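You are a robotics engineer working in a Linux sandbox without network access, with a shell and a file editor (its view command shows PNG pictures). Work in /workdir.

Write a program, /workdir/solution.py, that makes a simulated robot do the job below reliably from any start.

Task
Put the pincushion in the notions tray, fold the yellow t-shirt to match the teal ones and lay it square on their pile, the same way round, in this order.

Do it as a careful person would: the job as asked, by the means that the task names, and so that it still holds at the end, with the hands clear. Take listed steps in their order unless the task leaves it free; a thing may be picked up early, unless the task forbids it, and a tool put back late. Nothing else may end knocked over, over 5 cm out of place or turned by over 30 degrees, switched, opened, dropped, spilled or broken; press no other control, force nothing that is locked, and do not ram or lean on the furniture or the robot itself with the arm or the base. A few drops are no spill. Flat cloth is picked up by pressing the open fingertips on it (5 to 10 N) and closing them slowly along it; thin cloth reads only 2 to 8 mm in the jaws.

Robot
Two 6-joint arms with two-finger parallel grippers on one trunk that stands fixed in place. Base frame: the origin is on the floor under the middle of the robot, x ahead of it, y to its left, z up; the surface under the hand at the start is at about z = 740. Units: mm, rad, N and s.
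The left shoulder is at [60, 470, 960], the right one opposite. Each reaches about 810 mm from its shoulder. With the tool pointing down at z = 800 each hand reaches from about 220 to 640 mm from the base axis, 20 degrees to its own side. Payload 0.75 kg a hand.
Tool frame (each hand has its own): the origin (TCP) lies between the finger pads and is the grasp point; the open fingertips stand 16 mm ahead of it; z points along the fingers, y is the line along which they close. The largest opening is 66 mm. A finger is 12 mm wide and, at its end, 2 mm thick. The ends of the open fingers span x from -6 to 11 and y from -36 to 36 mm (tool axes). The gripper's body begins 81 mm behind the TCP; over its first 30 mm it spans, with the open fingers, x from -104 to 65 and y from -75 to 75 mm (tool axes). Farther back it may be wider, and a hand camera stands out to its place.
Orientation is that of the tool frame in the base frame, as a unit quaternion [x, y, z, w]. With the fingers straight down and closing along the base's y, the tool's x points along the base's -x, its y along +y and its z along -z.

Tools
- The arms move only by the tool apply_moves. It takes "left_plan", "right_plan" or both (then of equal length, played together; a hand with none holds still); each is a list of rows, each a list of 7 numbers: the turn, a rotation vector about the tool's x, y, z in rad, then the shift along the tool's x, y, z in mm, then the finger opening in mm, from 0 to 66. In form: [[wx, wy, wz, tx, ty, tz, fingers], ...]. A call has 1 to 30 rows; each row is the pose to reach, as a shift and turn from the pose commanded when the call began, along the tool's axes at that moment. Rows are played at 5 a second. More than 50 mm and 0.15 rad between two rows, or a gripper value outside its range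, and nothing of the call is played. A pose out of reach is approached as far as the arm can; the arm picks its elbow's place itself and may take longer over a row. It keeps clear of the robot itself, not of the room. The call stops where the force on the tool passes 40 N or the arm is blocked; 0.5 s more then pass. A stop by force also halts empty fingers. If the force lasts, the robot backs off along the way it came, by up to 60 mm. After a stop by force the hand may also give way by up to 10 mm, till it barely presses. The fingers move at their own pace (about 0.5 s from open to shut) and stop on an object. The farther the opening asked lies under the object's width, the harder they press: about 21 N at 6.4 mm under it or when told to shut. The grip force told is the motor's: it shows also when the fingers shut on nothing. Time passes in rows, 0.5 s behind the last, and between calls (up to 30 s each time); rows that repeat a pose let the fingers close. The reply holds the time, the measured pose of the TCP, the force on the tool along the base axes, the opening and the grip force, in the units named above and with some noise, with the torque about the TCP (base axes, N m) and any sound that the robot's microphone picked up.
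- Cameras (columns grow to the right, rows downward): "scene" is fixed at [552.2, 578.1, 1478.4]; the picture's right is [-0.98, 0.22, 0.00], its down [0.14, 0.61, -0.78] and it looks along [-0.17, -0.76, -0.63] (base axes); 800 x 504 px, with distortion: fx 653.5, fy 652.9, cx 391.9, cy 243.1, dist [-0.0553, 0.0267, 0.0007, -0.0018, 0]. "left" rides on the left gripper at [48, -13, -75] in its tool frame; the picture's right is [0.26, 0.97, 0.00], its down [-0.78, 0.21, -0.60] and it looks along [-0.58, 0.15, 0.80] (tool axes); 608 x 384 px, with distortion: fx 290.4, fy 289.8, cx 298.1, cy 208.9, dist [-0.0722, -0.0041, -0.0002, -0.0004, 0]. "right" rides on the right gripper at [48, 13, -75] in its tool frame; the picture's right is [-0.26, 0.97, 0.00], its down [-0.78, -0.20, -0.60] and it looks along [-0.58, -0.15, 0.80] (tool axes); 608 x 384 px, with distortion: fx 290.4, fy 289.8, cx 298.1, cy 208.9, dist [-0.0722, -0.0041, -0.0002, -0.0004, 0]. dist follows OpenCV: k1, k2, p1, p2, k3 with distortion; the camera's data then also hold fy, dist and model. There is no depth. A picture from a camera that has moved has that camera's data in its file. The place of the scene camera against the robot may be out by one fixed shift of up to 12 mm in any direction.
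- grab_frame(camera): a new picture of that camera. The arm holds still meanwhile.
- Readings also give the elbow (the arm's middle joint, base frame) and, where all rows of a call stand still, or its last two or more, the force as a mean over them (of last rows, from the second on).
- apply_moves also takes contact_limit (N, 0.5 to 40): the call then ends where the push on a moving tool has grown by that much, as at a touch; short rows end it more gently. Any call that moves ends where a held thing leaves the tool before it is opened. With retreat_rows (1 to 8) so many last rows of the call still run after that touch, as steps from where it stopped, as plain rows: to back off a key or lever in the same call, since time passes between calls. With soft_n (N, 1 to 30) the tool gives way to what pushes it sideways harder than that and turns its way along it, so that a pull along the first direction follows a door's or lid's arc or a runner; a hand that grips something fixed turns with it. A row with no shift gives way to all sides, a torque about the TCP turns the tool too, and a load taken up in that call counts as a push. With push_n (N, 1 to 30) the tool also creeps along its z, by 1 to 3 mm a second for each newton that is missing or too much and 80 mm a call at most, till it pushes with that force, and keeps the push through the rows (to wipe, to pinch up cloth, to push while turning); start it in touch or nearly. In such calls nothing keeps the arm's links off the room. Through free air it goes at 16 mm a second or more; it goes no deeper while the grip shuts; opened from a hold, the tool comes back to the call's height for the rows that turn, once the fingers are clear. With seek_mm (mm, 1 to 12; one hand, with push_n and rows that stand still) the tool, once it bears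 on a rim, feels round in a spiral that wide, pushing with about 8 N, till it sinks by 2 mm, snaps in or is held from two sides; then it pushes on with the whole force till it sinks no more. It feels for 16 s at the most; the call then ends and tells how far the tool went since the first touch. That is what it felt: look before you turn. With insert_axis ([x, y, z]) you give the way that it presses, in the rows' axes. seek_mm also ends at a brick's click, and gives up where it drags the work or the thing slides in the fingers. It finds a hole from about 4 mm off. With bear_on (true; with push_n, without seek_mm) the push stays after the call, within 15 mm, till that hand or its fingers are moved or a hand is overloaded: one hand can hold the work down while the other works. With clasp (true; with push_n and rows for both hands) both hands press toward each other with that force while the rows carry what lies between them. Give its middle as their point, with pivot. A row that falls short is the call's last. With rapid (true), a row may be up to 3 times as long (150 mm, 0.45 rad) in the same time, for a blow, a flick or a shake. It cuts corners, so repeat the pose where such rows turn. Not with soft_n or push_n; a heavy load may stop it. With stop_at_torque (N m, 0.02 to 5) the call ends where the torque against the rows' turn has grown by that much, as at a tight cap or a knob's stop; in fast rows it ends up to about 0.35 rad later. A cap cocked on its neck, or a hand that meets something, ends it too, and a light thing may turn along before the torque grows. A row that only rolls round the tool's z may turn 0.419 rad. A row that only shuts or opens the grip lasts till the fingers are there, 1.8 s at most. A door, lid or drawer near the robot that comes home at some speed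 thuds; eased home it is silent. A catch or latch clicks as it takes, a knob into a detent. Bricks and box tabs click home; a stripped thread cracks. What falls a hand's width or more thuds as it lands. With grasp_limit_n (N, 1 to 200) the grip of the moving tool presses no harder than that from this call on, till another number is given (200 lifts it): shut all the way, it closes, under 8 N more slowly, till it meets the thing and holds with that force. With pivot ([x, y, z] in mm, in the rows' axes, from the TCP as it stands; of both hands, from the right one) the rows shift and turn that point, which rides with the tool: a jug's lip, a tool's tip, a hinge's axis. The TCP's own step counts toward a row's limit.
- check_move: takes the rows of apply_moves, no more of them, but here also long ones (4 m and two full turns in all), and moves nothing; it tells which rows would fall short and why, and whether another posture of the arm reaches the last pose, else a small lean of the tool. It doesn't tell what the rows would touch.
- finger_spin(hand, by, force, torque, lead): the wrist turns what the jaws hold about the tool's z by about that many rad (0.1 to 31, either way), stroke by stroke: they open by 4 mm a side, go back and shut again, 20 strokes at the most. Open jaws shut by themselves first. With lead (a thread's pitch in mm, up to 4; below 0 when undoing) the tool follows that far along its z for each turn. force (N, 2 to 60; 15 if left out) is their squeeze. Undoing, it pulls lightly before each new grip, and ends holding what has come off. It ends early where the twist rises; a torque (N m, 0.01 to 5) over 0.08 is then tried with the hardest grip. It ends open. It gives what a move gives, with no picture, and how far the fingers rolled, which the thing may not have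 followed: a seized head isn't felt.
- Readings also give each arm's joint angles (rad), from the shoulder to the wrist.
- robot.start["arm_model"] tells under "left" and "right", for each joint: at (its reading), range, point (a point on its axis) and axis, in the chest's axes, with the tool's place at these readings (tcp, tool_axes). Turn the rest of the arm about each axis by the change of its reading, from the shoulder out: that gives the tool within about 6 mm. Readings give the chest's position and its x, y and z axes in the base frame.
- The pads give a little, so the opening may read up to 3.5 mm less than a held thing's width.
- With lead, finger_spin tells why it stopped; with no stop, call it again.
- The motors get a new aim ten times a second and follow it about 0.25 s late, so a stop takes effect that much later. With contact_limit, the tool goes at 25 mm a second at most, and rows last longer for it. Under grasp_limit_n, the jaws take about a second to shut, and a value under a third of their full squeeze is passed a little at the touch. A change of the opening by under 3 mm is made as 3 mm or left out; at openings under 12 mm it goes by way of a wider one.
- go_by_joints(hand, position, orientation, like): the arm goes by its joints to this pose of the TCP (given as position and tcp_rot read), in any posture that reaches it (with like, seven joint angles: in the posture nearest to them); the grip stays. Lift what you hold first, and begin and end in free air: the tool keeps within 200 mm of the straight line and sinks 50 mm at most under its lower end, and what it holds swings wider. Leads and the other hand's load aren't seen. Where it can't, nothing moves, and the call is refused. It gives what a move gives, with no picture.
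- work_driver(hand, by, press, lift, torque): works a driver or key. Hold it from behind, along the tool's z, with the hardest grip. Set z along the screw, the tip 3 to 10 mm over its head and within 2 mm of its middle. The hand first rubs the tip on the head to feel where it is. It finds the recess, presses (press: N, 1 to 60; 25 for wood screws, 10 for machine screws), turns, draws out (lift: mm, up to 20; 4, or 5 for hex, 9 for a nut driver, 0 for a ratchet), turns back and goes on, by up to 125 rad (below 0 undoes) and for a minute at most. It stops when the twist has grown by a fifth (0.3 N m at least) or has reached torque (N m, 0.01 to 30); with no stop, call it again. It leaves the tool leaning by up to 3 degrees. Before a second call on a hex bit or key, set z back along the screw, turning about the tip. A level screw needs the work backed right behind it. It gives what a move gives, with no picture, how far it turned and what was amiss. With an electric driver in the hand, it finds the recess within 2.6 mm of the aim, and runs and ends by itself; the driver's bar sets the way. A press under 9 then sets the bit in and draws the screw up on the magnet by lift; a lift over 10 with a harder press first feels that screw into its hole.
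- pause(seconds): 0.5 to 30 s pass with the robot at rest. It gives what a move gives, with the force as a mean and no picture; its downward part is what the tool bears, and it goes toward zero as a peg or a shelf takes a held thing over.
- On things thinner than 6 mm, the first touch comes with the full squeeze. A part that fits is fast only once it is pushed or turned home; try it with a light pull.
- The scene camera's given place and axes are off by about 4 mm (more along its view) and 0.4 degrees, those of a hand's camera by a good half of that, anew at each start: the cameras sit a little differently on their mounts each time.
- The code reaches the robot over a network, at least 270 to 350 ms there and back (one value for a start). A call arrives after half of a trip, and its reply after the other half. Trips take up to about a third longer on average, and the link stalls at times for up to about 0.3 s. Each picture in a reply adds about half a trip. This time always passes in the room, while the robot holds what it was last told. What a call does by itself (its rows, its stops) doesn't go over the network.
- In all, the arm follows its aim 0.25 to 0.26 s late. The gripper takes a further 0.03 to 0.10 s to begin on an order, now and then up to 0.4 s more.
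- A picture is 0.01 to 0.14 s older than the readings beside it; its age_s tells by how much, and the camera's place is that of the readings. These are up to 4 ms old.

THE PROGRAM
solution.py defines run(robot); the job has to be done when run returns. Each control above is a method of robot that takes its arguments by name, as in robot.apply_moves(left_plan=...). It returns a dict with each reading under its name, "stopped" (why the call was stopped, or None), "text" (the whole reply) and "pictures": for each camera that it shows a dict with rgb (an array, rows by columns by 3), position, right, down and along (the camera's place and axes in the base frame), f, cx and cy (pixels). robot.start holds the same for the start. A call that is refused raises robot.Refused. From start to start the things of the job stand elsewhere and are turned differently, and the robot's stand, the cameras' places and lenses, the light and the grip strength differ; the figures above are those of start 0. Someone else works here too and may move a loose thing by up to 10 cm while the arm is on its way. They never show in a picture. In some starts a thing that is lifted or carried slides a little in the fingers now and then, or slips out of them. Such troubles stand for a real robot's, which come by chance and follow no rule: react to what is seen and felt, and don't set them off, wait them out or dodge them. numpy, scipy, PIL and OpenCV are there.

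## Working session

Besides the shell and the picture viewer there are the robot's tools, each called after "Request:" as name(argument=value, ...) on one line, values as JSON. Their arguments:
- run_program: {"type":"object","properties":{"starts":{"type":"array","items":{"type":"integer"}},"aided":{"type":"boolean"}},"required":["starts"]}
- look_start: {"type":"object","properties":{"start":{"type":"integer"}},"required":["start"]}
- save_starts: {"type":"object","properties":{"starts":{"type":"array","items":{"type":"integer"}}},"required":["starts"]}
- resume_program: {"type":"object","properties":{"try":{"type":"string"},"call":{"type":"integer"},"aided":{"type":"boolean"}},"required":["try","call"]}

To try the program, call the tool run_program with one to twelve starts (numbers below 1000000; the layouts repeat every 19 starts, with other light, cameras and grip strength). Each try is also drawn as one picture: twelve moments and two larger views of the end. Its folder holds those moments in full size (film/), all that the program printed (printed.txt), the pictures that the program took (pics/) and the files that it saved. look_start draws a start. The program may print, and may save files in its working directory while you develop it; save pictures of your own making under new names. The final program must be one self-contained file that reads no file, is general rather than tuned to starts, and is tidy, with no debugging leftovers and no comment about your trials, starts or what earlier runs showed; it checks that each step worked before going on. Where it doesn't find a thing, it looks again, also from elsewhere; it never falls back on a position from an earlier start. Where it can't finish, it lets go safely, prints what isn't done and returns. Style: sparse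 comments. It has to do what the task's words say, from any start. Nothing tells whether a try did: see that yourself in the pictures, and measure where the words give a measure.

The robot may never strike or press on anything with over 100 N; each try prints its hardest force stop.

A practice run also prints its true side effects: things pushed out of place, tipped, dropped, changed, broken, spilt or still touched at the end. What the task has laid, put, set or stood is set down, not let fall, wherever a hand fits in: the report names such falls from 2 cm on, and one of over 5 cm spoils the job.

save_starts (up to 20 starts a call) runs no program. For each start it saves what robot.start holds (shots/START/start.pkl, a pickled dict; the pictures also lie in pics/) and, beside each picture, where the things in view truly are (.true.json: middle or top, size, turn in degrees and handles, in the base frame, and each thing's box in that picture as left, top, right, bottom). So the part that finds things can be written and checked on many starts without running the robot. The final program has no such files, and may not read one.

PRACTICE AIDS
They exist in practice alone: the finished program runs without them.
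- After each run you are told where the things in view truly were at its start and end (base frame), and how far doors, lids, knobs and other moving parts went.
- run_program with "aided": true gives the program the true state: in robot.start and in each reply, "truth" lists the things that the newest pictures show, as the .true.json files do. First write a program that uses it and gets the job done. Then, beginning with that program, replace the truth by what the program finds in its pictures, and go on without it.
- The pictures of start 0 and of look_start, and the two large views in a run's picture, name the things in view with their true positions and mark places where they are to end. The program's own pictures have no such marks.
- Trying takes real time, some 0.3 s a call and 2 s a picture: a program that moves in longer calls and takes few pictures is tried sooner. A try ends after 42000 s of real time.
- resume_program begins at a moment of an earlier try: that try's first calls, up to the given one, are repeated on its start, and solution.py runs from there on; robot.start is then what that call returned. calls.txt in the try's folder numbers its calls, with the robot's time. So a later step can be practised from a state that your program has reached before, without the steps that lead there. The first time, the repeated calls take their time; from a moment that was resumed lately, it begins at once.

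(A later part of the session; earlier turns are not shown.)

```bash
cd /workdir && ls src dev && wc -l src/* && cat dev/build.sh && cat src/c_rig.py
```

```text
dev:
build.sh
calib1.py
calib2.py
cam.py
close.py
cmp.py
crop.py
dataset.py
design.py
design2.py
ds.py
e1.py
e2.py
e3.py
ends.py
endview.py
fake.py
final.py
folds.py
hang.py
hooks.py
kin.py
layouts.py
lib0.py
loadv.py
mkres.py
mont.py
path.py
r1.py
res.py
rows.py
seq.py
servo.py
servo2.py
sheet.py
shirts.py
sim2.py
stacks.py
state.py
stg.py
t1.py
tcal.py
tcol.py
tmap.py
x1.py
x2.py
x3.py
x4.py
x5.py
x6.py
y1.py
y2.py
y3.py
y4.py
y5.py
y6.py
z0.py
z1.py

src:
a_geom.py
b_view.py
c_rig.py
d_map.py
e_shirt.py
f_job.py
z_run.py
  142 src/a_geom.py
  167 src/b_view.py
  147 src/c_rig.py
  162 src/d_map.py
  174 src/e_shirt.py
  564 src/f_job.py
   15 src/z_run.py
 1371 total
#!/bin/sh
cd /workdir; if [ "$1" = clean ]; then cat src/[a-z]_*.py > solution.py; else cat src/[a-z]_*.py dev/hooks.py "$@" > solution.py; fi; python3 -c "import ast;ast.parse(open('solution.py').read())"; wc -l solution.py
# ---------------------------------------------------------------- arms

def way(tip=None, yaw=None, lean=None, opening=None, step=45.0):
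    """A waypoint of the fingertips, with the mm a row toward it.

    What is left out stays, but a new place is taken upright."""
    if lean is None and tip is not None:
        lean = (0.0, 0.0)
    parts = zip((tip, yaw, lean, opening, step), (3, 1, 2, 1, 1))
    return np.concatenate([np.full(n, np.nan if part is None else part, float) for part, n in parts])


def blend(a, b, n):
    return [{hand: a[hand] + (b[hand] - a[hand]) * k / n for hand in a} for k in range(1, n + 1)]


class Rig:
    """Moves the fingertips in true coordinates. An aim is tip (3), yaw, lean (2) and opening."""

    def __init__(self, robot):
        self.robot, self.last = robot, robot.start
        self.error = {hand: np.zeros(12) for hand in HANDS}
        self.shelf = np.array([400.0, 300.0])
        self.sent, self.aim, self.sense, self.unsure = {}, {}, {}, set()
        for hand in HANDS:
            self.adopt(hand, self.opening(hand))

    def reading(self, hand):
        return (np.array(self.last[hand + "_position"], float),
                Rotation.from_quat(self.last[hand + "_tcp_rot"]).as_matrix())

    def shifted(self, hand, p, R, offsets):
        Q, t = joint_shift(joint_lines(hand, p, R), offsets)
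        return Q @ p + t, Q @ R

    def pose(self, hand):
        p, R = self.shifted(hand, *self.reading(hand), self.error[hand][:6])
        return p + FINGERTIP * R[:, 2], R

    def tip(self, hand):
        return self.pose(hand)[0]

    def opening(self, hand):
        return self.last[hand + "_opening"]

    def adopt(self, hand, opening):
        """Take the measured pose as the commanded one, which it is only roughly."""
        self.sent[hand], self.sense[hand] = self.reading(hand), np.zeros(6)
        self.unsure.add(hand)
        tip, R = self.pose(hand)
        lean = np.degrees(np.arccos(np.clip(-R[2, 2], -1, 1))) * unit(R[:2, 2])
        upright = tool(0.0, lean) @ np.diag([-1.0, 1.0, -1.0])
        yaw, near = heading(-upright.T @ R[:, 0]), heading(outward(hand, tip))
        self.aim[hand] = way(tip, near + wrap(yaw - near), lean, min(opening, OPEN))[:7]

    def command(self, hand, aim):
        R = tool(aim[3], aim[4:6])
        return self.shifted(hand, aim[:3] - FINGERTIP * R[:, 2], R, -self.error[hand][:6])

    def into_shelf(self, aim):
        """How far the hand would stand in the shelves at the table's left side."""
        R = tool(aim[3], aim[4:6])
        wrist = aim[:3] - (WRIST + FINGERTIP) * R[:, 2]
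        points = np.vstack([gripper_corners(aim[:3], R), aim[:3] + 20, wrist + 45])[:, :2] - self.shelf
        return np.minimum(points[:, 1], 2 * points[:, 0] + 40).max()

    def within_reach(self, hand, aim):
        """The aim, leaned as far as needed and, at the very limit, drawn a little toward the shoulder."""
        out = outward(hand, aim)
        for short in range(0, 90, 5):
            tip = aim[:3] - short * np.append(out, 0)
            tip[0] += short * 2 * (aim[0] < 300)
            lean = least_lean(hand, tip, aim[3], aim[4:6], out)
            if lean is not None:
                found = np.r_[tip, aim[3], lean, aim[6]]
                found[1] -= max(self.into_shelf(found), 0)
                return found
        raise Failed(f"the {hand} hand can't reach {aim[:3].round()}")

    def rows_between(self, a, b, step):
        need = 1.0
        for hand in a:
            (p, R), (q, S) = self.command(hand, a[hand]), self.command(hand, b[hand])
            need = max(need, norm(q - p) / step, norm(rotvec(R.T @ S)) / 0.12)
        return int(np.ceil(need - 1e-6))

    def plan(self, ways):
        rows = [{hand: self.aim[hand] for hand in ways}]
        for k in range(max(map(len, ways.values()))):
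            start = rows[-1]
            wanted = {hand: w[k] if k < len(w) else way() for hand, w in ways.items()}
            goal = {hand: self.within_reach(hand, np.where(np.isnan(w[:7]), start[hand], w[:7]))
                    for hand, w in wanted.items()}
            for row in blend(start, goal, self.rows_between(start, goal, min(w[7] for w in wanted.values()))):
                row = {hand: self.within_reach(hand, aim) for hand, aim in row.items()}
                rows += blend(rows[-1], row, self.rows_between(rows[-1], row, 48))
        return rows[1:]

    def lead(self, hand, aim):
        """The command that makes the soft joints come to rest at the aim."""
        pose = self.command(hand, aim)
        steps = joint_steps(hand, self.command(hand, self.aim[hand]), pose)
        self.aim[hand], self.sense[hand] = aim, np.clip(self.sense[hand] + steps / 0.2, -1, 1)
        return self.shifted(hand, *pose, -joint_lag(hand, *pose, self.sense[hand]))

    def move(self, ways, **options):
        """Take each hand through its waypoints, both in step. Returns why it stopped, or None."""
        rows = self.plan(ways)
        while rows:
            origin, before = dict(self.sent), {hand: self.aim[hand][6] for hand in ways}
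            played = [{hand: np.r_[np.zeros(6), before[hand]] for hand in ways}]
            while rows and len(played) < 29:
                row = {}
                for hand, aim in rows.pop(0).items():
                    (p, R), (q, S) = origin[hand], self.lead(hand, aim)
                    row[hand] = np.r_[rotvec(R.T @ S), R.T @ (q - p), np.clip(aim[6], 0, OPEN)]
                    self.sent[hand] = q, S
                jumps = np.array([row[hand] - played[-1][hand] for hand in ways])
                parts = max(norm(jumps[:, :3]).max() / 0.145, norm(jumps[:, 3:6]).max() / 49.5)
                played += blend(played[-1], row, int(parts) + 1)
                if max(norm(row[hand][:3]) for hand in ways) > 2.6:
                    break
            plans = {hand + "_plan": [row[hand].tolist() for row in played[1:]] for hand in ways}
            self.last = self.robot.apply_moves(**plans, **options)
            stop = self.last["stopped"] or next((key for key in self.last if "approached" in key), None)
            if stop:
                for hand in ways:
                    kept = all(row[hand][6] == before[hand] for row in played)
                    self.adopt(hand, before[hand] if kept else self.opening(hand))
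                return stop
        return None

    def settle(self, hand):
        """After a stop, go to the aim by the joints: that tells exactly what pose is commanded."""
        if hand in self.unsure:
            p, R = self.lead(hand, self.within_reach(hand, self.aim[hand]))
            self.last = self.robot.go_by_joints(hand=hand, position=p.tolist(),
                                                orientation=Rotation.from_matrix(R).as_quat().tolist(),
                                                like=list(self.last[hand + "_joint angles"]))
            self.sent[hand] = p, R
            self.unsure.discard(hand)

    def view(self, hand):
        picture = self.robot.grab_frame(camera=hand)["pictures"][hand]
        return View(hand, picture, *self.reading(hand)).correct(self.error[hand])
```

```bash
cd /workdir && cat src/f_job.py | head -n 520
```

```text
# ---------------------------------------------------------------- the job

# Fingertip place, yaw and lean toward that yaw, for pictures of the table's borders.
SURVEY = {
    "left": [((290, 190, 1065), 0, -20), ((440, 150, 985), 10, 20), ((360, 170, 1095), -70, 5),
             ((330, 60, 950), -115, -15), ((290, -10, 965), -40, 0)],
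    "right": [((320, -400, 1095), 30, -15), ((460, -330, 1135), -30, 15), ((300, -410, 985), -40, -20),
              ((330, -400, 1015), 80, -25), ((310, -120, 1055), 110, -20), ((410, -60, 965), 70, 25)],
}
OVERLOOK = {"left": way((329, 178, 1137), -3, (-18, -11), OPEN), "right": way((345, -142, 1150), -19, (-19, 21), OPEN)}
ASIDE = {hand: way((260, 260 * SIGN[hand], 1100), -30 * SIGN[hand], None, OPEN) for hand in HANDS}
CLEAR, PRESS = 135.0, 10.0
LAYS = 70
# The untidiness that is put up with at each further fold.
BEARABLE = (1.0, 1.0, 1.0, 1.1, 1.2, 1.3)

# Each side's fold line, from the middle, at the shoulder and at the hem; the folds slacken when the shirt is lifted.
FOLD_LINE = {"right": (73.0, 86.0), "left": (79.0, 81.0)}
SHOULDER_GRIP, TOP_HALF = -55.0, 198.0
FOLD_GRIP, FOLD_LEAN = 48.0, {"left": 30.0, "right": -18.0}
# Steps inward from a fold line, and heights.
SIDE_PATH = {"right": [(40, 90), (125, 180), (146, 148), (55, 55), (10, 18), (-22, 11)],
             "left": [(40, 80), (120, 158), (135, 135), (55, 55), (12, 18), (-18, 11)]}
# Places along the pile, heights and mm a row; the stroke also has the opening and a step outward.
PILE_PATH = [(111, 222, 15), (21, 150, 15), (-42, 88, 15), (-69, 60, 12)]
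STROKE = [(-69, 61, 12, 44), (-69, 62, 12), (-69, 63, 12), (-104, 64, 8, 44, 14), (-112, 110, 15, 44, 18)]


def other(hand):
    return HANDS[hand == "left"]


class Job:
    def __init__(self, robot):
        self.rig = Rig(robot)
        self.sides = self.top = self.tray = self.pile = None
        self.grip_height, self.misses, self.lays_left = 0.0, 0, LAYS

    # ------------------------------------------------------------ looking

    def survey(self):
        """Calibrate the arms on the table's borders, and find the tray and the pile."""
        rig, views = self.rig, []
        rig.move({hand: [ASIDE[hand]] for hand in HANDS})
        for hand in HANDS:
            rig.settle(hand)
        for swing in (0, 15, -15):
            for hand in HANDS:
                for tip, yaw, lean in SURVEY[hand]:
                    rig.move({hand: [way(tip, yaw + swing * SIGN[hand], lean * toward(yaw))]})
                    views.append(rig.view(hand))
                rig.move({hand: [ASIDE[hand]]})
            views += self.overlook()
            fit = calibrate(views)
            if fit is not None and fit[2] > 500:
                break
        else:
            raise Failed("the table's borders were not found")
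        rig.error, self.sides = fit[:2]
        near, far, right, left = self.sides
        rig.shelf = np.array([near + 270, left])
        self.top = ((GRID > [near + 3, right + 8]) & (GRID < [far - 8, left - 2])).all(axis=-1)
        self.tray = self.search("the notions tray", find_tray, views)
        self.pile = self.search("the teal pile", find_pile, views)

    def rise(self, hand, height):
        aim = self.rig.aim[hand]
        return way((*aim[:2], max(aim[2], TABLE + height)), lean=aim[4:6])

    def withdraw(self, *hands):
        self.rig.move({hand: [self.rise(hand, CLEAR), ASIDE[hand]] for hand in hands})

    def overlook(self):
        self.rig.move({hand: [self.rise(hand, 70), OVERLOOK[hand]] for hand in HANDS})
        for hand in HANDS:
            self.rig.settle(hand)
        return [self.rig.view(hand) for hand in HANDS]

    def look_at(self, hand, xy, height, yaw=None):
        """A picture with the place in the clear part of the view, just ahead of the fingers."""
        yaw = heading(outward(hand, xy)) if yaw is None else yaw
        lean = -12 * toward(yaw)
        for back in np.arange(0.0, 200.0, 10.0):
            tip = at(xy - (0.3 * height + back) * toward(yaw), height)
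            tip[0] = max(tip[0], 230.0)
            found = least_lean(hand, tip, yaw, lean, outward(hand, tip))
            if found is not None and norm(found - lean) < 12 + back / 5:
                break
        self.rig.move({hand: [self.rise(hand, CLEAR), way(tip, yaw, lean, OPEN)]})
        self.rig.settle(hand)
        return self.rig.view(hand)

    def search(self, name, find, views, among=True):
        """Find a thing in the views or, failing that, in closer ones of the whole table."""
        found = find(views, self.top & among)
        if found is None:
            near, far, right, left = self.sides
            views = []
            self.withdraw(*HANDS)
            for hand, places in (("left", [left - 180]), ("right", [left - 480, right + 220])):
                views += [self.look_at(hand, np.array([x, y]), 320) for y in places for x in (near + 170, far - 220)]
                self.withdraw(hand)
            found = find(views, self.top & among)
        if found is None:
            raise Failed(f"{name} was not found")
        return found

    def see_shirt(self):
        return self.search("the yellow t-shirt", find_shirt, self.overlook(), ~self.tray.mask(5))

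    def see_pile(self):
        self.withdraw("left")
        for height, yaws in ((300, (0, 50)), (330, (-20, 25)), (360, (10, 70))):
            views = [self.look_at("right", self.pile.centre, height, yaw) for yaw in yaws]
            self.pile = self.search("the teal pile", find_pile, views)
            if pile_sized(self.pile, 12):
                break
        return self.pile

    def see_stack(self):
        """The outline of the shirt on the pile, whatever the height of its parts; None if it isn't there."""
        self.withdraw("left")
        views = [self.look_at("right", self.pile.point(along, across), 330, yaw)
                 for along, across, yaw in ((20, 110, -20), (70, 40, 20), (0, -20, 60))]
        hull = np.any([footprint(views, is_yellow, height)[0] for height in range(28, 77, 8)], axis=0)
        parts = blobs(grow(grow(hull & self.top & self.pile.mask(150) & ~self.tray.mask(), -4), 2))
        return Shirt(parts[0], views) if parts else None

    # ------------------------------------------------------------ pincushion

    def cushion_pose(self, hand, xy):
        """The most nearly upright yaw and lean at which the hand gets around the pincushion; else None."""
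        away = heading(outward(hand, xy))
        for swing, tilt in sorted(product(range(-90, 91, 15), range(-40, 71, 4)), key=lambda o: abs(o[0]) / 6 + abs(o[1])):
            yaw, lean = away + swing, tilt * toward(away + swing)
            R = tool(yaw, lean)
            tips = at(xy, CUSHION_HEIGHT / 2) + np.outer([14, -64], R[:, 2])
            if all(reachable(hand, tip, R) for tip in tips) and self.rig.into_shelf(way(tips[0], yaw, lean)) < 0:
                return yaw, lean
        return None

    def take_cushion(self, hand, xy, floor):
        rig = self.rig
        for _ in range(4):
            pose = self.cushion_pose(hand, xy)
            if pose is None:
                return False
            yaw, lean = pose
            along = tool(yaw, lean)[:, 2]
            grip = at(xy, floor + CUSHION_HEIGHT / 2) + 11 * along
            over = grip - 75 * along
            rig.move({hand: [self.rise(hand, CLEAR), way(at(over, CLEAR), yaw, lean, OPEN), way(over, yaw, lean)]})
            seen = find_cushion([rig.view(hand)], self.top, floor)
            if seen is None:
                return False
            shift, xy = seen - xy, seen
            if norm(shift) < 12:
                break
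        else:
            return False
        grip[:2] += shift
        stop = rig.move({hand: [way(grip - 40 * along, yaw, lean, step=20), way(grip, yaw, lean, step=8), way(opening=30)]})
        self.grip_height = rig.tip(hand)[2] - TABLE - floor
        if not stop and 38 < rig.opening(hand) < 60 and self.grip_height < 0.7 * CUSHION_HEIGHT:
            return True
        rig.move({hand: [way(opening=OPEN), self.rise(hand, CLEAR)]})
        return False

    def set_cushion(self, hand, xy, floor):
        """Carry the pincushion there, and open only once it is down."""
        rig, out = self.rig, outward(hand, xy)
        goal = at(xy, floor + self.grip_height - 1)
        tilt = np.clip(rig.aim[hand][4:6] @ toward(rig.aim[hand][3]), -15, 20)
        lean = least_lean(hand, goal, heading(out), tilt * out, out)
        if lean is None:
            raise Failed("the pincushion's place is out of reach")
        goal += 11 * tool(heading(out), lean)[:, 2] * [1, 1, 0]
        for _ in range(3):
            over = [self.rise(hand, CLEAR), way(at(goal, CLEAR), heading(out), lean), way(goal + 35 * UP, lean=lean)]
            if not rig.move({hand: over}):
                off = np.clip(rig.tip(hand) - rig.aim[hand][:3], -8, 8)
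                rig.move({hand: [way(goal - off, lean=lean, step=7)]})
            if rig.opening(hand) < 38:
                return
            if norm(rig.tip(hand) - goal) < 18:
                self.release([hand], 64)
                return
        raise Failed("the pincushion could not be set down")

    def relay_spot(self, views):
        """A free place that both hands reach."""
        taken = footprint(views, is_yellow, 10)[0] | self.pile.mask() | self.tray.mask()
        free = grow(self.top, -35) & ~grow(taken & self.top, 62) & (GRID[..., 0] > 285)
        strain = np.maximum(norm(GRID - SHOULDER["right"][:2]), norm(GRID - SHOULDER["left"][:2]) - 20)
        return GRID[free][np.argmin(strain[free])]

    def see_tray(self):
        self.withdraw("left")
        views = [self.look_at("right", self.tray.centre, 230)]
        self.tray = self.search("the notions tray", find_tray, views, self.tray.mask(120))
        return views

    def put_cushion_away(self):
        for _ in range(8):
            views = self.see_tray()
            spot, xy = free_spot(views, self.tray), find_cushion(views, self.tray.mask(30), TRAY_FLOOR)
            if xy is not None and lookup(self.tray.mask(-22), xy) > 0.5:
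                return
            views = self.overlook()
            xy = self.search("the pincushion", find_cushion, views)
            hand, floor, relay = "right", TRAY_FLOOR, self.relay_spot(views)
            left, right = (self.cushion_pose(side, xy) for side in HANDS)
            if left and (not right or norm(right[1]) > 32 and norm(relay - xy) > 25):
                hand, spot, floor = "left", relay, 0.0
            self.withdraw(other(hand))
            if self.take_cushion(hand, xy, self.floor(xy)):
                self.set_cushion(hand, spot, floor)
        raise Failed("the pincushion is not in the tray")

    # ------------------------------------------------------------ handling cloth

    def floor(self, xy):
        """The height of what stands under a place."""
        return PILE_TOP if self.pile and lookup(self.pile.mask(), xy[:2]) > 0.5 else 0.0

    def free_right(self, x_from, x_to):
        """The right bound of the free table between two distances from the robot."""
        taken = (self.pile.mask(6) | self.tray.mask()) & (GRID[..., 0] > x_from) & (GRID[..., 0] < x_to)
        return GRID[taken][:, 1].max(initial=self.sides[2])

    def hold_point(self, shirt, corner):
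        """A place near the corner where the fingertips meet cloth and no edge; deeper in after a miss."""
        room = grow(self.top, -8) & ~self.tray.mask(32) & ~self.pile.mask(32) | self.pile.mask(-25)
        places = GRID[room & (shirt.depth > 6)]
        if not len(places):
            raise Failed("the t-shirt has no place to take hold of")
        return places[np.argmin(norm(places - shirt.inset(corner, 11 + 5 * min(self.misses, 4))))]

    def grip(self, hand, xy, yaw=None, opening=30.0):
        """A pose with both fingertips on the cloth, turned from yaw only as far as reach demands; else None."""
        tip, away = at(xy, self.floor(xy)), heading(outward(hand, xy))
        yaw = away if yaw is None else yaw
        for share in np.linspace(0, 1, 9):
            facing = yaw + share * wrap(away - yaw)
            lean = least_lean(hand, tip, facing, np.zeros(2), toward(facing))
            if lean is not None and norm(lean) < 24 + 24 * share:
                return way(tip, facing, lean, opening)
        return None

    def holding(self, hand):
        return self.rig.aim[hand][6] < 1 and 0.8 < self.rig.opening(hand) < 25

    def pinch(self, grips, clear=60.0):
        """Press the open fingertips down and shut them along the cloth. Lets go unless all hold."""
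        def pose(hand, height, step, gap=1.0):
            grip = grips[hand]
            tilt = abs(tool(grip[3], grip[4:6])[2, 1]) * gap * grip[6] / 2
            if height < 0:
                # The arm is stiffer near its shoulder.
                height *= np.clip(norm(grip[:2] - SHOULDER[hand][:2]) / 430, 0.75, 1) ** 2
            shift = np.append(0.5 * min(height, 0) * outward(hand, grip), height + tilt)
            return way(grip[:3] + shift, grip[3], grip[4:6], gap * grip[6], step)

        if any(grip is None for grip in grips.values()):
            return False
        over = {hand: [self.rise(hand, clear), pose(hand, clear, 45), pose(hand, 22, 20)] for hand in grips}
        shut = {hand: [pose(hand, -PRESS, 5)] + [pose(hand, 0.4 * k - PRESS, 5, gap)
                                                 for k, gap in enumerate((1, 0.8, 0.6, 0.4, 0, 0, 0))]
                for hand in grips}
        held = not self.rig.move(over) and not self.rig.move(shut) and all(map(self.holding, grips))
        self.misses = 0 if held else self.misses + 1
        if not held:
            self.release(grips)
        return held

    def release(self, hands, opening=34.0):
        aims = self.rig.aim
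        self.rig.move({hand: [way(aims[hand][:3] + lift * UP, lean=aims[hand][4:6], opening=opening, step=20)
                              for lift in (1, 2, 4, 50)] for hand in hands})

    def carry(self, ways):
        """Move pinched cloth. If that fails, what is still held is laid on the free table."""
        rig = self.rig
        if not rig.move(ways) and all(map(self.holding, ways)):
            return True
        hands = [hand for hand in ways if self.holding(hand)]
        if len(hands) < len(ways):
            self.release([hand for hand in ways if hand not in hands])
            self.withdraw(*(hand for hand in ways if hand not in hands))
        if hands:
            middle = np.mean([rig.aim[hand][:2] for hand in hands], axis=0)
            shift = np.clip(middle, [320, 30], [480, 110]) - middle
            spots = {hand: rig.aim[hand][:2] + shift for hand in hands}
            rig.move({hand: [self.rise(hand, CLEAR), way((*spots[hand], max(rig.aim[hand][2], TABLE + CLEAR))),
                             way(at(spots[hand], 25 + self.floor(spots[hand])))] for hand in hands})
            self.release(hands)
        return False

    # ------------------------------------------------------------ spreading the shirt

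    def string_out(self, shirt, corner=None, hands=HANDS, margin=50.0):
        """Hang the shirt from one point and lay it across the table in a line, with that point last."""
        if corner is None or self.misses > 1:
            corner = shirt.ends()[self.misses % 2] if self.misses > 1 else shirt.tip()
        for point in (self.hold_point(shirt, corner), self.hold_point(shirt, GRID[shirt.mask].mean(axis=0))):
            hand = next((hand for hand in hands if self.grip(hand, point) is not None), None)
            if hand:
                break
        else:
            raise Failed("the t-shirt is out of reach")
        self.withdraw(other(hand))
        if self.pinch({hand: self.grip(hand, point)}, CLEAR):
            x = max(self.sides[0] + 130, 370)
            right, left = max(self.free_right(0, x + 120) + margin, -190), min(self.sides[3] - 50, 290)
            start, end = (left, right) if hand == "left" else (right + 20, 190)
            if self.carry({hand: [self.rise(hand, 160), way(at((x + 20, start), 530)), way(at((x, end), 28))]}):
                self.release([hand])

    def pair_grips(self, shirt, corners, hem):
        """Grips for both hands at two corners, each for the hand that is nearer; else None."""
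        points = min(permutations([self.hold_point(shirt, corner) for corner in corners]),
                     key=lambda pair: max(norm(point - SHOULDER[hand][:2]) for hand, point in zip(HANDS, pair)))
        grips = {hand: self.grip(hand, point, -15 * SIGN[hand] if hem else None) for hand, point in zip(HANDS, points)}
        apart = points[0] - points[1]
        return grips if norm(apart) > 150 and apart[1] > -70 and all(g is not None for g in grips.values()) else None

    def shake_out(self, grips, hem):
        """Hang the pinched shirt taut and lay it down, from the hem toward the robot, else away from it.

        Returns where it was let go, or None."""
        apart = norm(grips["left"][:2] - grips["right"][:2])
        gap = min(apart + 45, HEM_WIDTH - 12) if hem else min(apart + 20, 430)
        start, end, high, touch = (700, max(self.sides[0] + 20, 262), 400, 400) if hem else (290, 590, 380, 325)
        x, y = (grips["left"][0] + grips["right"][0]) / 2, np.clip(self.free_right(430, 640) + 215, 30, 50)

        def pose(hand, x, width, height):
            return way(at((x, y + SIGN[hand] * width / 2), height), -20 * SIGN[hand])

        lift = {hand: [self.rise(hand, 40), pose(hand, x, min(apart, gap) - 20, 200),
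                       pose(hand, (x + start) / 2, gap, high + 20), pose(hand, start, gap, high)] for hand in HANDS}
        lay = {hand: [pose(hand, start, gap, touch), pose(hand, end + 0.06 * (start - end), gap - 3, 28),
                      pose(hand, end, gap - 8, 13)] for hand in HANDS}
        if not self.carry(lift) or not self.carry(lay):
            return None
        held = [self.rig.tip(hand)[:2] for hand in HANDS]
        self.release(HANDS)
        return held

    @staticmethod
    def next_lay(shirt, frame, lays, held):
        """The kind of lay that brings the shirt on, and the corners to hold for it."""
        if frame and shirt.full_length(frame) and not shirt.face_up(frame):
            # Strung out by this sleeve, a shirt that lies face down comes to lie face up.
            return "line", shirt.outermost(frame, 0.3, 1)[0]
        hem = shirt.outermost(frame, -1, 1) if frame else shirt.hem(bool(held))
        if len(lays) > 10:
            return "line", None
        if hem and lays[-1:] == ["hem"] and max(hem[0][0], hem[1][0]) < 340:
            return "sleeves", shirt.outermost(Box((0, 0), toward(0)), 0.3, 1)
        if hem:
            return "hem", hem
        ends = held and shirt.trailing_pair(held, min if lays[-3:] == ["ends"] * 3 else max) or shirt.ends()
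        if norm(ends[0] - ends[1]) > (270 if held else 330) and lays[-5:] != ["ends"] * 5:
            return "ends", ends
        return "line", None

    def spread(self):
        """Lay the shirt flat, face up, with its collar away from the robot. Returns it and its frame."""
        lays, held, bearable = [], None, 1.0
        while self.lays_left:
            shirt = self.see_shirt()
            frame = shirt.flat()
            front = frame and shirt.full_length(frame) and shirt.face_up(frame) and shirt.centred(frame)
            if front and lays[-1:] == ["hem"]:
                if shirt.roughness(front) < bearable:
                    return shirt, front
                bearable = min(bearable + 0.2, 1.8)
            self.lays_left -= 1
            kind, corners = self.next_lay(shirt, frame, lays, held)
            grips = kind != "line" and self.misses < 3 and self.pair_grips(shirt, corners, kind == "hem")
            if not grips:
                self.string_out(shirt, corners if kind == "line" else None)
                lays, held = [], None
            elif self.pinch(grips, 80):
                held = self.shake_out(grips, kind == "hem")
                lays.append(kind if held else "lost")
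        raise Failed("the t-shirt could not be spread out")

    # ------------------------------------------------------------ folding

    def tuck_side(self, shirt, frame, side):
        """Lift the shirt along a fold line, so that the side hangs, and lay it down onto that side."""
        sign, yaw, (upper, lower) = SIGN[side], heading(frame.axis), FOLD_LINE[side]
        hem = max(shirt.extent(frame)[0, 0] + 22, (283 - frame.point(0, sign * lower)[0]) / frame.axis[0])
        places = {side: (SHOULDER_GRIP, upper), other(side): (hem, lower)}
        yaws = {side: yaw, other(side): yaw - 18 * sign}
        grips = {hand: self.grip(hand, frame.point(u, sign * v), yaws[hand], 28) for hand, (u, v) in places.items()}

        def pose(hand, inward, height):
            u, v = places[hand]
            if hand != side:
                inward, height = max(0.88 * inward, -8), 0.88 * height + 1.5
            return way(at(frame.point(u + (3 if hand == side else -3), sign * (v - inward)), height), step=30)

        if not any(self.pinch(grips) for _ in range(3)):
            return False
        if not self.carry({hand: [self.rise(hand, 12)] + [pose(hand, *step) for step in SIDE_PATH[side]] for hand in HANDS}):
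            return False
        self.release(HANDS, 30)
        return True

    def fold_sides(self, shirt, frame):
        """Tuck both sides under. Returns the strip and its frame; if it isn't even, undoes it and returns None."""
        if not self.tuck_side(shirt, frame, "right"):
            return None
        shirt = self.see_shirt()
        fitted, miss = shirt.fit(NECKLINE + flank("left"), frame)
        fitted = shirt.centred(fitted, [1])
        if miss < 12 and fitted and shirt.tucked(fitted, [0]):
            done, shirt = self.tuck_side(shirt, fitted, "left"), self.see_shirt()
            fitted = done and shirt.centred(fitted)
            if fitted and shirt.tucked(fitted, [0, 1]) and shirt.full_length(fitted) and abs(heading(fitted.axis)) < 9:
                return shirt, fitted
        self.string_out(shirt, frame.point(-10, -90))
        return None

    # ------------------------------------------------------------ onto the pile

    def beside(self, shirt):
        """A place right of the shirt that the pile gets to along an arc, and where both hands reach over it."""
        (x, y), yaw = self.pile.centre, heading(self.pile.axis)
        cloth = GRID[shirt.mask & (GRID[..., 0] < 520)][:, 1].min()
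        run = max(cloth - 110 - y, 1.0)
        tray = GRID[self.tray.mask() & (GRID[..., 1] > cloth - 240)][:, 0].min(initial=1000)
        wanted = min(max(365, self.sides[0] + 125), tray - 120)
        turned = np.clip(2 * np.degrees(np.arctan2(x - wanted, run)) - yaw, -2, 10)
        turned = np.clip(turned, yaw - run / 9, yaw + run / 9)
        x -= run * np.tan(np.radians(yaw + turned) / 2)
        x += np.clip(wanted - x, -0.1 * run, 0.1 * run)
        return Box((x, y + run - abs(turned)), toward(turned), PILE_LENGTH, PILE_WIDTH)

    def slide_pile(self, goal):
        """Push the pile by its side, with both fingertips, along an arc to the goal."""
        rig, start, yaw = self.rig, self.pile, heading(self.pile.axis)
        swing = wrap(heading(goal.axis) - yaw)
        chord = Box(start.centre, toward(yaw + swing / 2))
        ahead, across = chord.local(goal.centre)
        sign, slant = np.sign(across), np.clip(ahead / abs(across), -0.3, 0.3)

        def place(share):
            bulge = across * np.radians(swing) * share * (1 - share) / 2
            return Box(chord.point(share * ahead + bulge, share * across), toward(yaw + share * swing), PILE_LENGTH, PILE_WIDTH)

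        def pose(share, gap, height, step):
            box = place(share)
            point = box.point(-slant * PILE_WIDTH / 2 - 4, -sign * (PILE_WIDTH / 2 + gap))
            return way(at(point, height), heading(box.axis) + 90 * sign, 14 * min(sign, 0) * left_of(box.axis), OPEN, step)

        gap = 20 if sign > 0 else 40
        self.withdraw("left")
        stop = rig.move({"right": [self.rise("right", CLEAR), pose(0, gap, CLEAR, 45), pose(0, gap, 7, 25)]})
        if not stop and rig.tip("right")[2] < TABLE + 15:
            rig.move({"right": [pose(0, 6, 7, 8)] + [pose(share, 6, 7, 15) for share in (0.25, 0.5, 0.75, 1, 1)]})
            share = np.clip((chord.local(rig.tip("right")[:2])[1] + sign * (PILE_WIDTH / 2 + 6)) / across, 0, 1)
            self.pile = place(share)
            rig.move({"right": [pose(share, gap, 9, 12)]})
        rig.move({"right": [self.rise("right", CLEAR)]})

    def fetch_pile(self, shirt):
        """Bring the pile beside the shirt: where it stands, only one hand reaches over it."""
        for _ in range(3):
            goal = self.beside(shirt)
            if goal.centre[1] - self.pile.centre[1] < 20:
                return
            self.slide_pile(goal)
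            self.see_pile()
        raise Failed("the pile could not be brought within reach")

    def return_pile(self, home):
        """Slide the pile back to where it stood. Under the folded shirt, it is told by the shirt's outline."""
        for _ in range(3):
            if abs(home.local(self.pile.centre)[1]) < 20:
                break
            self.slide_pile(home)
            stack = self.see_stack()
            if not stack or not (stack.mask & self.pile.mask()).any():
                self.see_pile()
            elif pile_sized(box := Box.around(stack.mask, near=self.pile.axis), 45):
                self.pile = box
        if norm(self.pile.centre - home.centre) > 45 or abs(wrap(heading(self.pile.axis) - heading(home.axis))) > 25:
            raise Failed("the pile is not back in its place")

    def at_fold(self, hand, frame, along, height, step=30.0, opening=None, wider=0.0):
        """A hand beside the frame's middle line, closing along it and leaning away from the other hand."""
        point = frame.point(along, SIGN[hand] * (FOLD_GRIP + wider))
        lean = -FOLD_LEAN[hand] * left_of(frame.axis) - [0.55 * max(275 - point[0], 0), 0]
        return way(at(point, height), heading(frame.axis) + 90 * SIGN[hand], lean, opening, step)

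    def lay_on_pile(self, shirt, frame):
        """Lift the strip across its middle, so that it hangs double, and lay it on the pile from the collar back."""
        along, pile = shirt.extent(frame)[1, 0] - TOP_HALF, Box(self.pile.point(2, 3), self.pile.axis)
        self.rig.move({"right": [self.rise("right", CLEAR), OVERLOOK["right"]]})
        # A wide bite takes in the tucked sides too, so that they don't fall open.
        if not any(self.pinch({hand: self.at_fold(hand, frame, along, 0, 45, 64) for hand in HANDS}) for _ in range(3)):
            return False
        lift = [(frame, along, 12), (frame, along + 30, 130), (frame, along + 60, 255), (pile, 126, 255, 25)]
        for steps in (lift, [(pile, *step) for step in PILE_PATH]):
            if not self.carry({hand: [self.at_fold(hand, *step) for step in steps] for hand in HANDS}):
                return False
        # The opened fingers stroke the pinched ridge flat.
        self.rig.move({hand: [self.at_fold(hand, pile, *step) for step in STROKE] for hand in HANDS})
        return True

    def clear_pile(self, margin):
        """Take the shirt off the pile, by its left shoulder, and well away from it."""
        for _ in range(6):
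            shirt = self.see_shirt()
            if not (shirt.mask & self.pile.mask(45)).any():
                return
            self.string_out(shirt, self.pile.point(68, 52), HANDS[::-1], margin)
```

```bash
cd /workdir && sed -n 520,570p src/f_job.py; cat src/z_run.py; cat src/e_shirt.py
```

```text
            self.string_out(shirt, self.pile.point(68, 52), HANDS[::-1], margin)
        raise Failed("the t-shirt could not be taken off the pile for another fold")

    def pile_up(self, shirt, frame, home):
        """Fetch the pile, lay the strip on it and slide it back. Returns how untidy the shirt lies."""
        if abs(heading(self.pile.axis)) > 50:
            raise Failed("the hands can't lay the t-shirt the way round that the pile lies")
        try:
            self.fetch_pile(shirt)
            stack = self.lay_on_pile(shirt, frame) and self.see_stack()
            fault = stack.untidiness(self.pile) if stack else np.inf
            if fault > 4:
                self.clear_pile(150)
                self.see_pile()
            return fault
        finally:
            self.let_go()
            self.return_pile(home)

    def stack_shirt(self):
        """Fold the shirt onto the pile; if it doesn't come out neat, take it off and fold it anew."""
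        home = None
        for bearable in BEARABLE:
            if home:
                self.clear_pile(70)
            strip = None
            while not strip:
                strip = self.fold_sides(*self.spread())
            self.see_pile()
            if not home or norm(home.centre - self.pile.centre) > 45:
                home = self.pile
            if self.pile_up(*strip, home) < bearable:
                return
        raise Failed("the t-shirt did not come out neat")

    def let_go(self):
        """Set down what is held, and take the hands away."""
        rig = self.rig
        aims = {hand: rig.aim[hand] for hand in HANDS if rig.opening(hand) > rig.aim[hand][6] + 0.8 and rig.aim[hand][6] < 34}
        if aims:
            rig.move({hand: [way(at(aim, 10 + self.floor(aim)), lean=aim[4:6], step=15)] for hand, aim in aims.items()})
            self.release(aims, OPEN)
        self.withdraw(*HANDS)


def run(robot):
    job = Job(robot)
    to_do = ["the pincushion is not in the tray", "the yellow t-shirt is not folded neatly on the pile in its place"]
    try:
        job.survey()
        job.put_cushion_away()
        to_do.pop(0)
        job.stack_shirt()
        print("Done: the pincushion is in the tray, and the yellow t-shirt is folded on the pile.")
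    except (Failed, robot.Refused) as reason:
        print(f"Not done: {'; '.join(to_do)} ({reason}).")
    try:
        job.let_go()
    except (Failed, robot.Refused) as reason:
        print(f"The hands could not be taken away ({reason}).")
# ---------------------------------------------------------------- the shirt's shape

# Points on the flat shirt's outline, along and across it from the middle of its top edge.
NECKLINE = [(u, side * v) for u, v in ((0, 0), (3, 25), (7, 45), (-5, 65)) for side in (1, -1)]
SHOULDER_SEAM = [(-18, 85), (-32, 105)]
SIDE_SEAM = [(u, 140) for u in range(-200, -321, -20)]
HEM_WIDTH, SHIRT_LENGTH, NECK_DEPTH = 283.0, 372.0, 60.0


def flank(hand):
    return [(u, SIGN[hand] * v) for u, v in SHOULDER_SEAM + SIDE_SEAM]


class Shirt:
    """The yellow cloth as some views show it."""

    def __init__(self, mask, views):
        self.mask, self.views = mask, views
        self.rim = outline(mask)
        self.depth = (depth_in(mask) - depth_in(~mask)).astype(float)
        disc = cv2.getStructuringElement(cv2.MORPH_ELLIPSE, (25, 25)).astype(np.float32)
        self.bluntness = lookup(cv2.filter2D(mask.astype(np.float32), -1, disc / disc.sum()), self.rim)

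    def inset(self, point, depth):
        cloth = GRID[self.mask]
        apart = norm(cloth - point)
        return point + depth * unit(cloth[apart < apart.min() + 40].mean(axis=0) - point)

    def tip(self):
        """The point that sticks out farthest from the bulk."""
        bulk = grow(grow(self.mask, -44), 44)
        out = lookup(depth_in(~bulk), self.rim) if bulk.any() else norm(self.rim - self.rim.mean(axis=0))
        return self.rim[np.argmax(out + 0.1 * self.rim[:, 1])]

    def ends(self):
        apart = norm(self.rim[:, None] - self.rim)
        return self.rim[list(np.unravel_index(apart.argmax(), apart.shape))]

    def corners(self):
        bluntness = self.bluntness + 1e-7 * np.arange(len(self.rim))
        return self.rim[(bluntness == ndimage.minimum_filter1d(bluntness, 31, mode="wrap")) & (bluntness < 0.435)]

    def trailing_pair(self, held, pick=max):
        """After a lay: the corner that hung lowest, and the held point farthest from it (or nearest)."""
        line = Box(np.mean(held, axis=0), unit(held[1] - held[0]))
        behind = line.local(self.rim)[:, 1] * np.sign(line.local(GRID[self.mask])[:, 1].mean())
        lowest = self.rim[np.argmax(behind - 200 * self.bluntness)]
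        mate = pick(held, key=lambda point: norm(point - lowest))
        near = norm(self.rim - mate) < 60
        if not near.any():
            return None
        return lowest, self.rim[near][np.argmax(norm(self.rim[near] - lowest))]

    def hem(self, after_lay=False):
        """The corners of a stitched edge that may be the hem, else None. A lay may have left it bent."""
        seams, edges = seam_map(self.views, is_yellow, 3), []
        for a, b in permutations(self.corners(), 2):
            edge, length = Box((a + b) / 2, unit(b - a)), norm(b - a)
            shortest, roundest = (0.62, 38) if after_lay and edge.axis[1] < -0.97 else (0.78, 24)
            if not shortest * HEM_WIDTH < length < 1.06 * HEM_WIDTH:
                continue
            along = length * np.linspace(-0.42, 0.42, 30)
            bulge = lookup(self.depth, edge.point(along))
            uneven = np.abs(np.polyval(np.polyfit(along, bulge, 2), along) - bulge).max()
            behind = lookup(self.mask, edge.point(along[:, None], np.arange(25, 80, 10)))
            beside = lookup(self.mask, edge.point(np.array([[-1], [1]]) * (length / 2 + 45), np.arange(0, 50, 10)))
            stitching = lookup(seams, edge.point(along[:, None], np.arange(7, 17, 2) - bulge[:, None])).max(axis=1)
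            if (-24 < bulge.min() and bulge.max() < roundest and uneven < 9 and behind.mean() > 0.93
                    and beside.mean() < 0.15 and (np.percentile(stitching, [20, 50]) > [0.016, 0.027]).all()):
                edges.append((a, b))
        return max(edges, key=lambda edge: norm(edge[0] - edge[1]), default=None)

    def fit(self, points, frame):
        """The frame near the given one that brings the points onto the outline, and how far they miss it."""
        along, across = np.array(points, float).T

        def moved(x):
            return Box(frame.centre + x[:2], toward(heading(frame.axis) + x[2] / 3))

        fit = optimize.least_squares(lambda x: lookup(self.depth, moved(x).point(along, across)), np.zeros(3),
                                     loss="soft_l1", f_scale=5, x_scale=10, max_nfev=25)
        return moved(fit.x), np.sqrt((fit.fun ** 2).mean())

    def flat(self):
        """The frame at the collar if the shirt lies spread out, else None."""
        if area(self.mask) < 0.8 * HEM_WIDTH * SHIRT_LENGTH:
            return None
        middle, points = GRID[self.mask].mean(axis=0), NECKLINE + flank("left") + flank("right")
        frame, miss = min((self.fit(points, Box(middle + 175 * toward(angle), toward(angle)))
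                           for angle in range(0, 360, 30)), key=lambda found: found[1])
        body = lookup(self.mask, frame.point(np.arange(-325, -55, 10)[:, None], np.arange(-115, 116, 10)))
        return frame if miss < 9 and body.mean() > 0.985 else None

    def full_length(self, frame):
        return np.ptp(self.extent(frame)[:, 0]) > SHIRT_LENGTH - 8

    def roughness(self, frame):
        """The worst of the spread shirt's faults, each as a share of what a good fold bears."""
        left, right = frame.local(np.array(self.outermost(frame, -1, 1)))
        narrowest = np.diff(self.span(frame, np.arange(-340, -190, 20))).min()
        return max(self.wrinkles(frame) / 0.035, (HEM_WIDTH - narrowest) / 16, abs(left[0] - right[0]) / 14,
                   abs(heading(frame.axis)) / 6)

    def wrinkles(self, frame):
        """The contrast of the deepest creases in the spread shirt's body."""
        grid, depths = frame.point(np.arange(-335, -90, CELL)[:, None], np.arange(-115, 116, CELL)), []
        for view in self.views:
            rgb, seen = top_down(view, 3, grid)
            shade = np.log(rgb[..., 1] + 0.05)
            ridge = cv2.GaussianBlur(shade, (0, 0), 7) - cv2.GaussianBlur(shade, (0, 0), 2)
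            depths.append(ridge[grow(seen & is_yellow(*np.moveaxis(rgb, -1, 0)), -20)])
        return np.percentile(np.concatenate(depths), 99)

    def outermost(self, frame, along, across):
        """The two points of the outline that lie farthest along a direction and its mirror image."""
        rim = frame.local(self.rim)
        return tuple(self.rim[np.argmax(rim @ [along, side * across])] for side in (1, -1))

    def centred(self, frame, sides=(1, -1)):
        """The frame through the middles of the front's neck band and of the waist; None if no band shows."""
        band = self.neck_band(frame)
        if band is None:
            return None
        right, left = np.median(self.span(frame, np.arange(-300, -210, 20)), axis=0)
        across = np.mean([(left if side > 0 else right) - side * HEM_WIDTH / 2 for side in sides])
        axis = unit(band - frame.point(-260, across))
        return Box(band + NECK_DEPTH * axis, axis)

    def span(self, frame, along, reach=6.0):
        """The right and left bounds at places along the frame."""
        rim = frame.local(self.rim)
        cuts = [rim[np.abs(rim[:, 0] - u) < reach, 1] for u in along]
        return np.array([(cut.min(), cut.max()) if len(cut) else (0, 0) for cut in cuts])

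    def tucked(self, frame, sides):
        """Whether those long edges (0: right, 1: left) run where a folded shirt has them."""
        edges = np.abs(self.span(frame, np.arange(-340, -50, 20))[:, sides])
        return 48 < edges.min() and edges.max() < PILE_WIDTH / 2 + 14

    def untidiness(self, pile):
        """The worst of the folded shirt's faults on the pile, each as a share of what still looks neat."""
        bounds = self.extent(pile)
        band = self.neck_band(Box(pile.point(bounds[1, 0] - 8), pile.axis), PILE_TOP + 14)
        if band is None:
            return np.inf
        overhang = bounds * [[-1], [1]] - [PILE_LENGTH / 2, PILE_WIDTH / 2]
        gaps = 1 - area(self.mask) / np.ptp(bounds, axis=0).prod()
        return max(overhang.max() / 17, -overhang.min() / 20, np.abs(overhang.sum(axis=0)).max() / 22, gaps / 0.17,
                   abs(pile.local(band)[1] - bounds[:, 1].mean()) / 18)

    def extent(self, frame):
        """Rows of the least and the greatest local coordinates."""
        rim = frame.local(self.rim)
        return np.array([rim.min(axis=0), rim.max(axis=0)])

    def face_up(self, frame):
        return self.neck_band(frame, contrast=0.035) is not None

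    def neck_band(self, frame, height=5.0, contrast=0.022):
        """The lowest point of the front's U-shaped neck band; None where it doesn't show."""
        across = np.arange(-36, 37, 3)
        u, v = np.meshgrid(np.arange(-76, -40, 2), np.arange(-34, 35, 2))
        seams = seam_map(self.views, is_yellow, height)
        clarity = np.max([np.percentile(lookup(seams, frame.point(u[..., None] + across ** 2 / bend, v[..., None] + across)),
                                        25, axis=-1) for bend in (36, 44, 54, 66)], axis=0)
        best = clarity.argmax()
        return frame.point(u.flat[best], v.flat[best]) if clarity.max() > contrast else None


def find_shirt(views, top):
    parts = blobs(grow(grow(footprint(views, is_yellow, 5)[0] & top, -2), 2))
    return Shirt(parts[0], views) if parts and area(parts[0]) > 8000 else None
```

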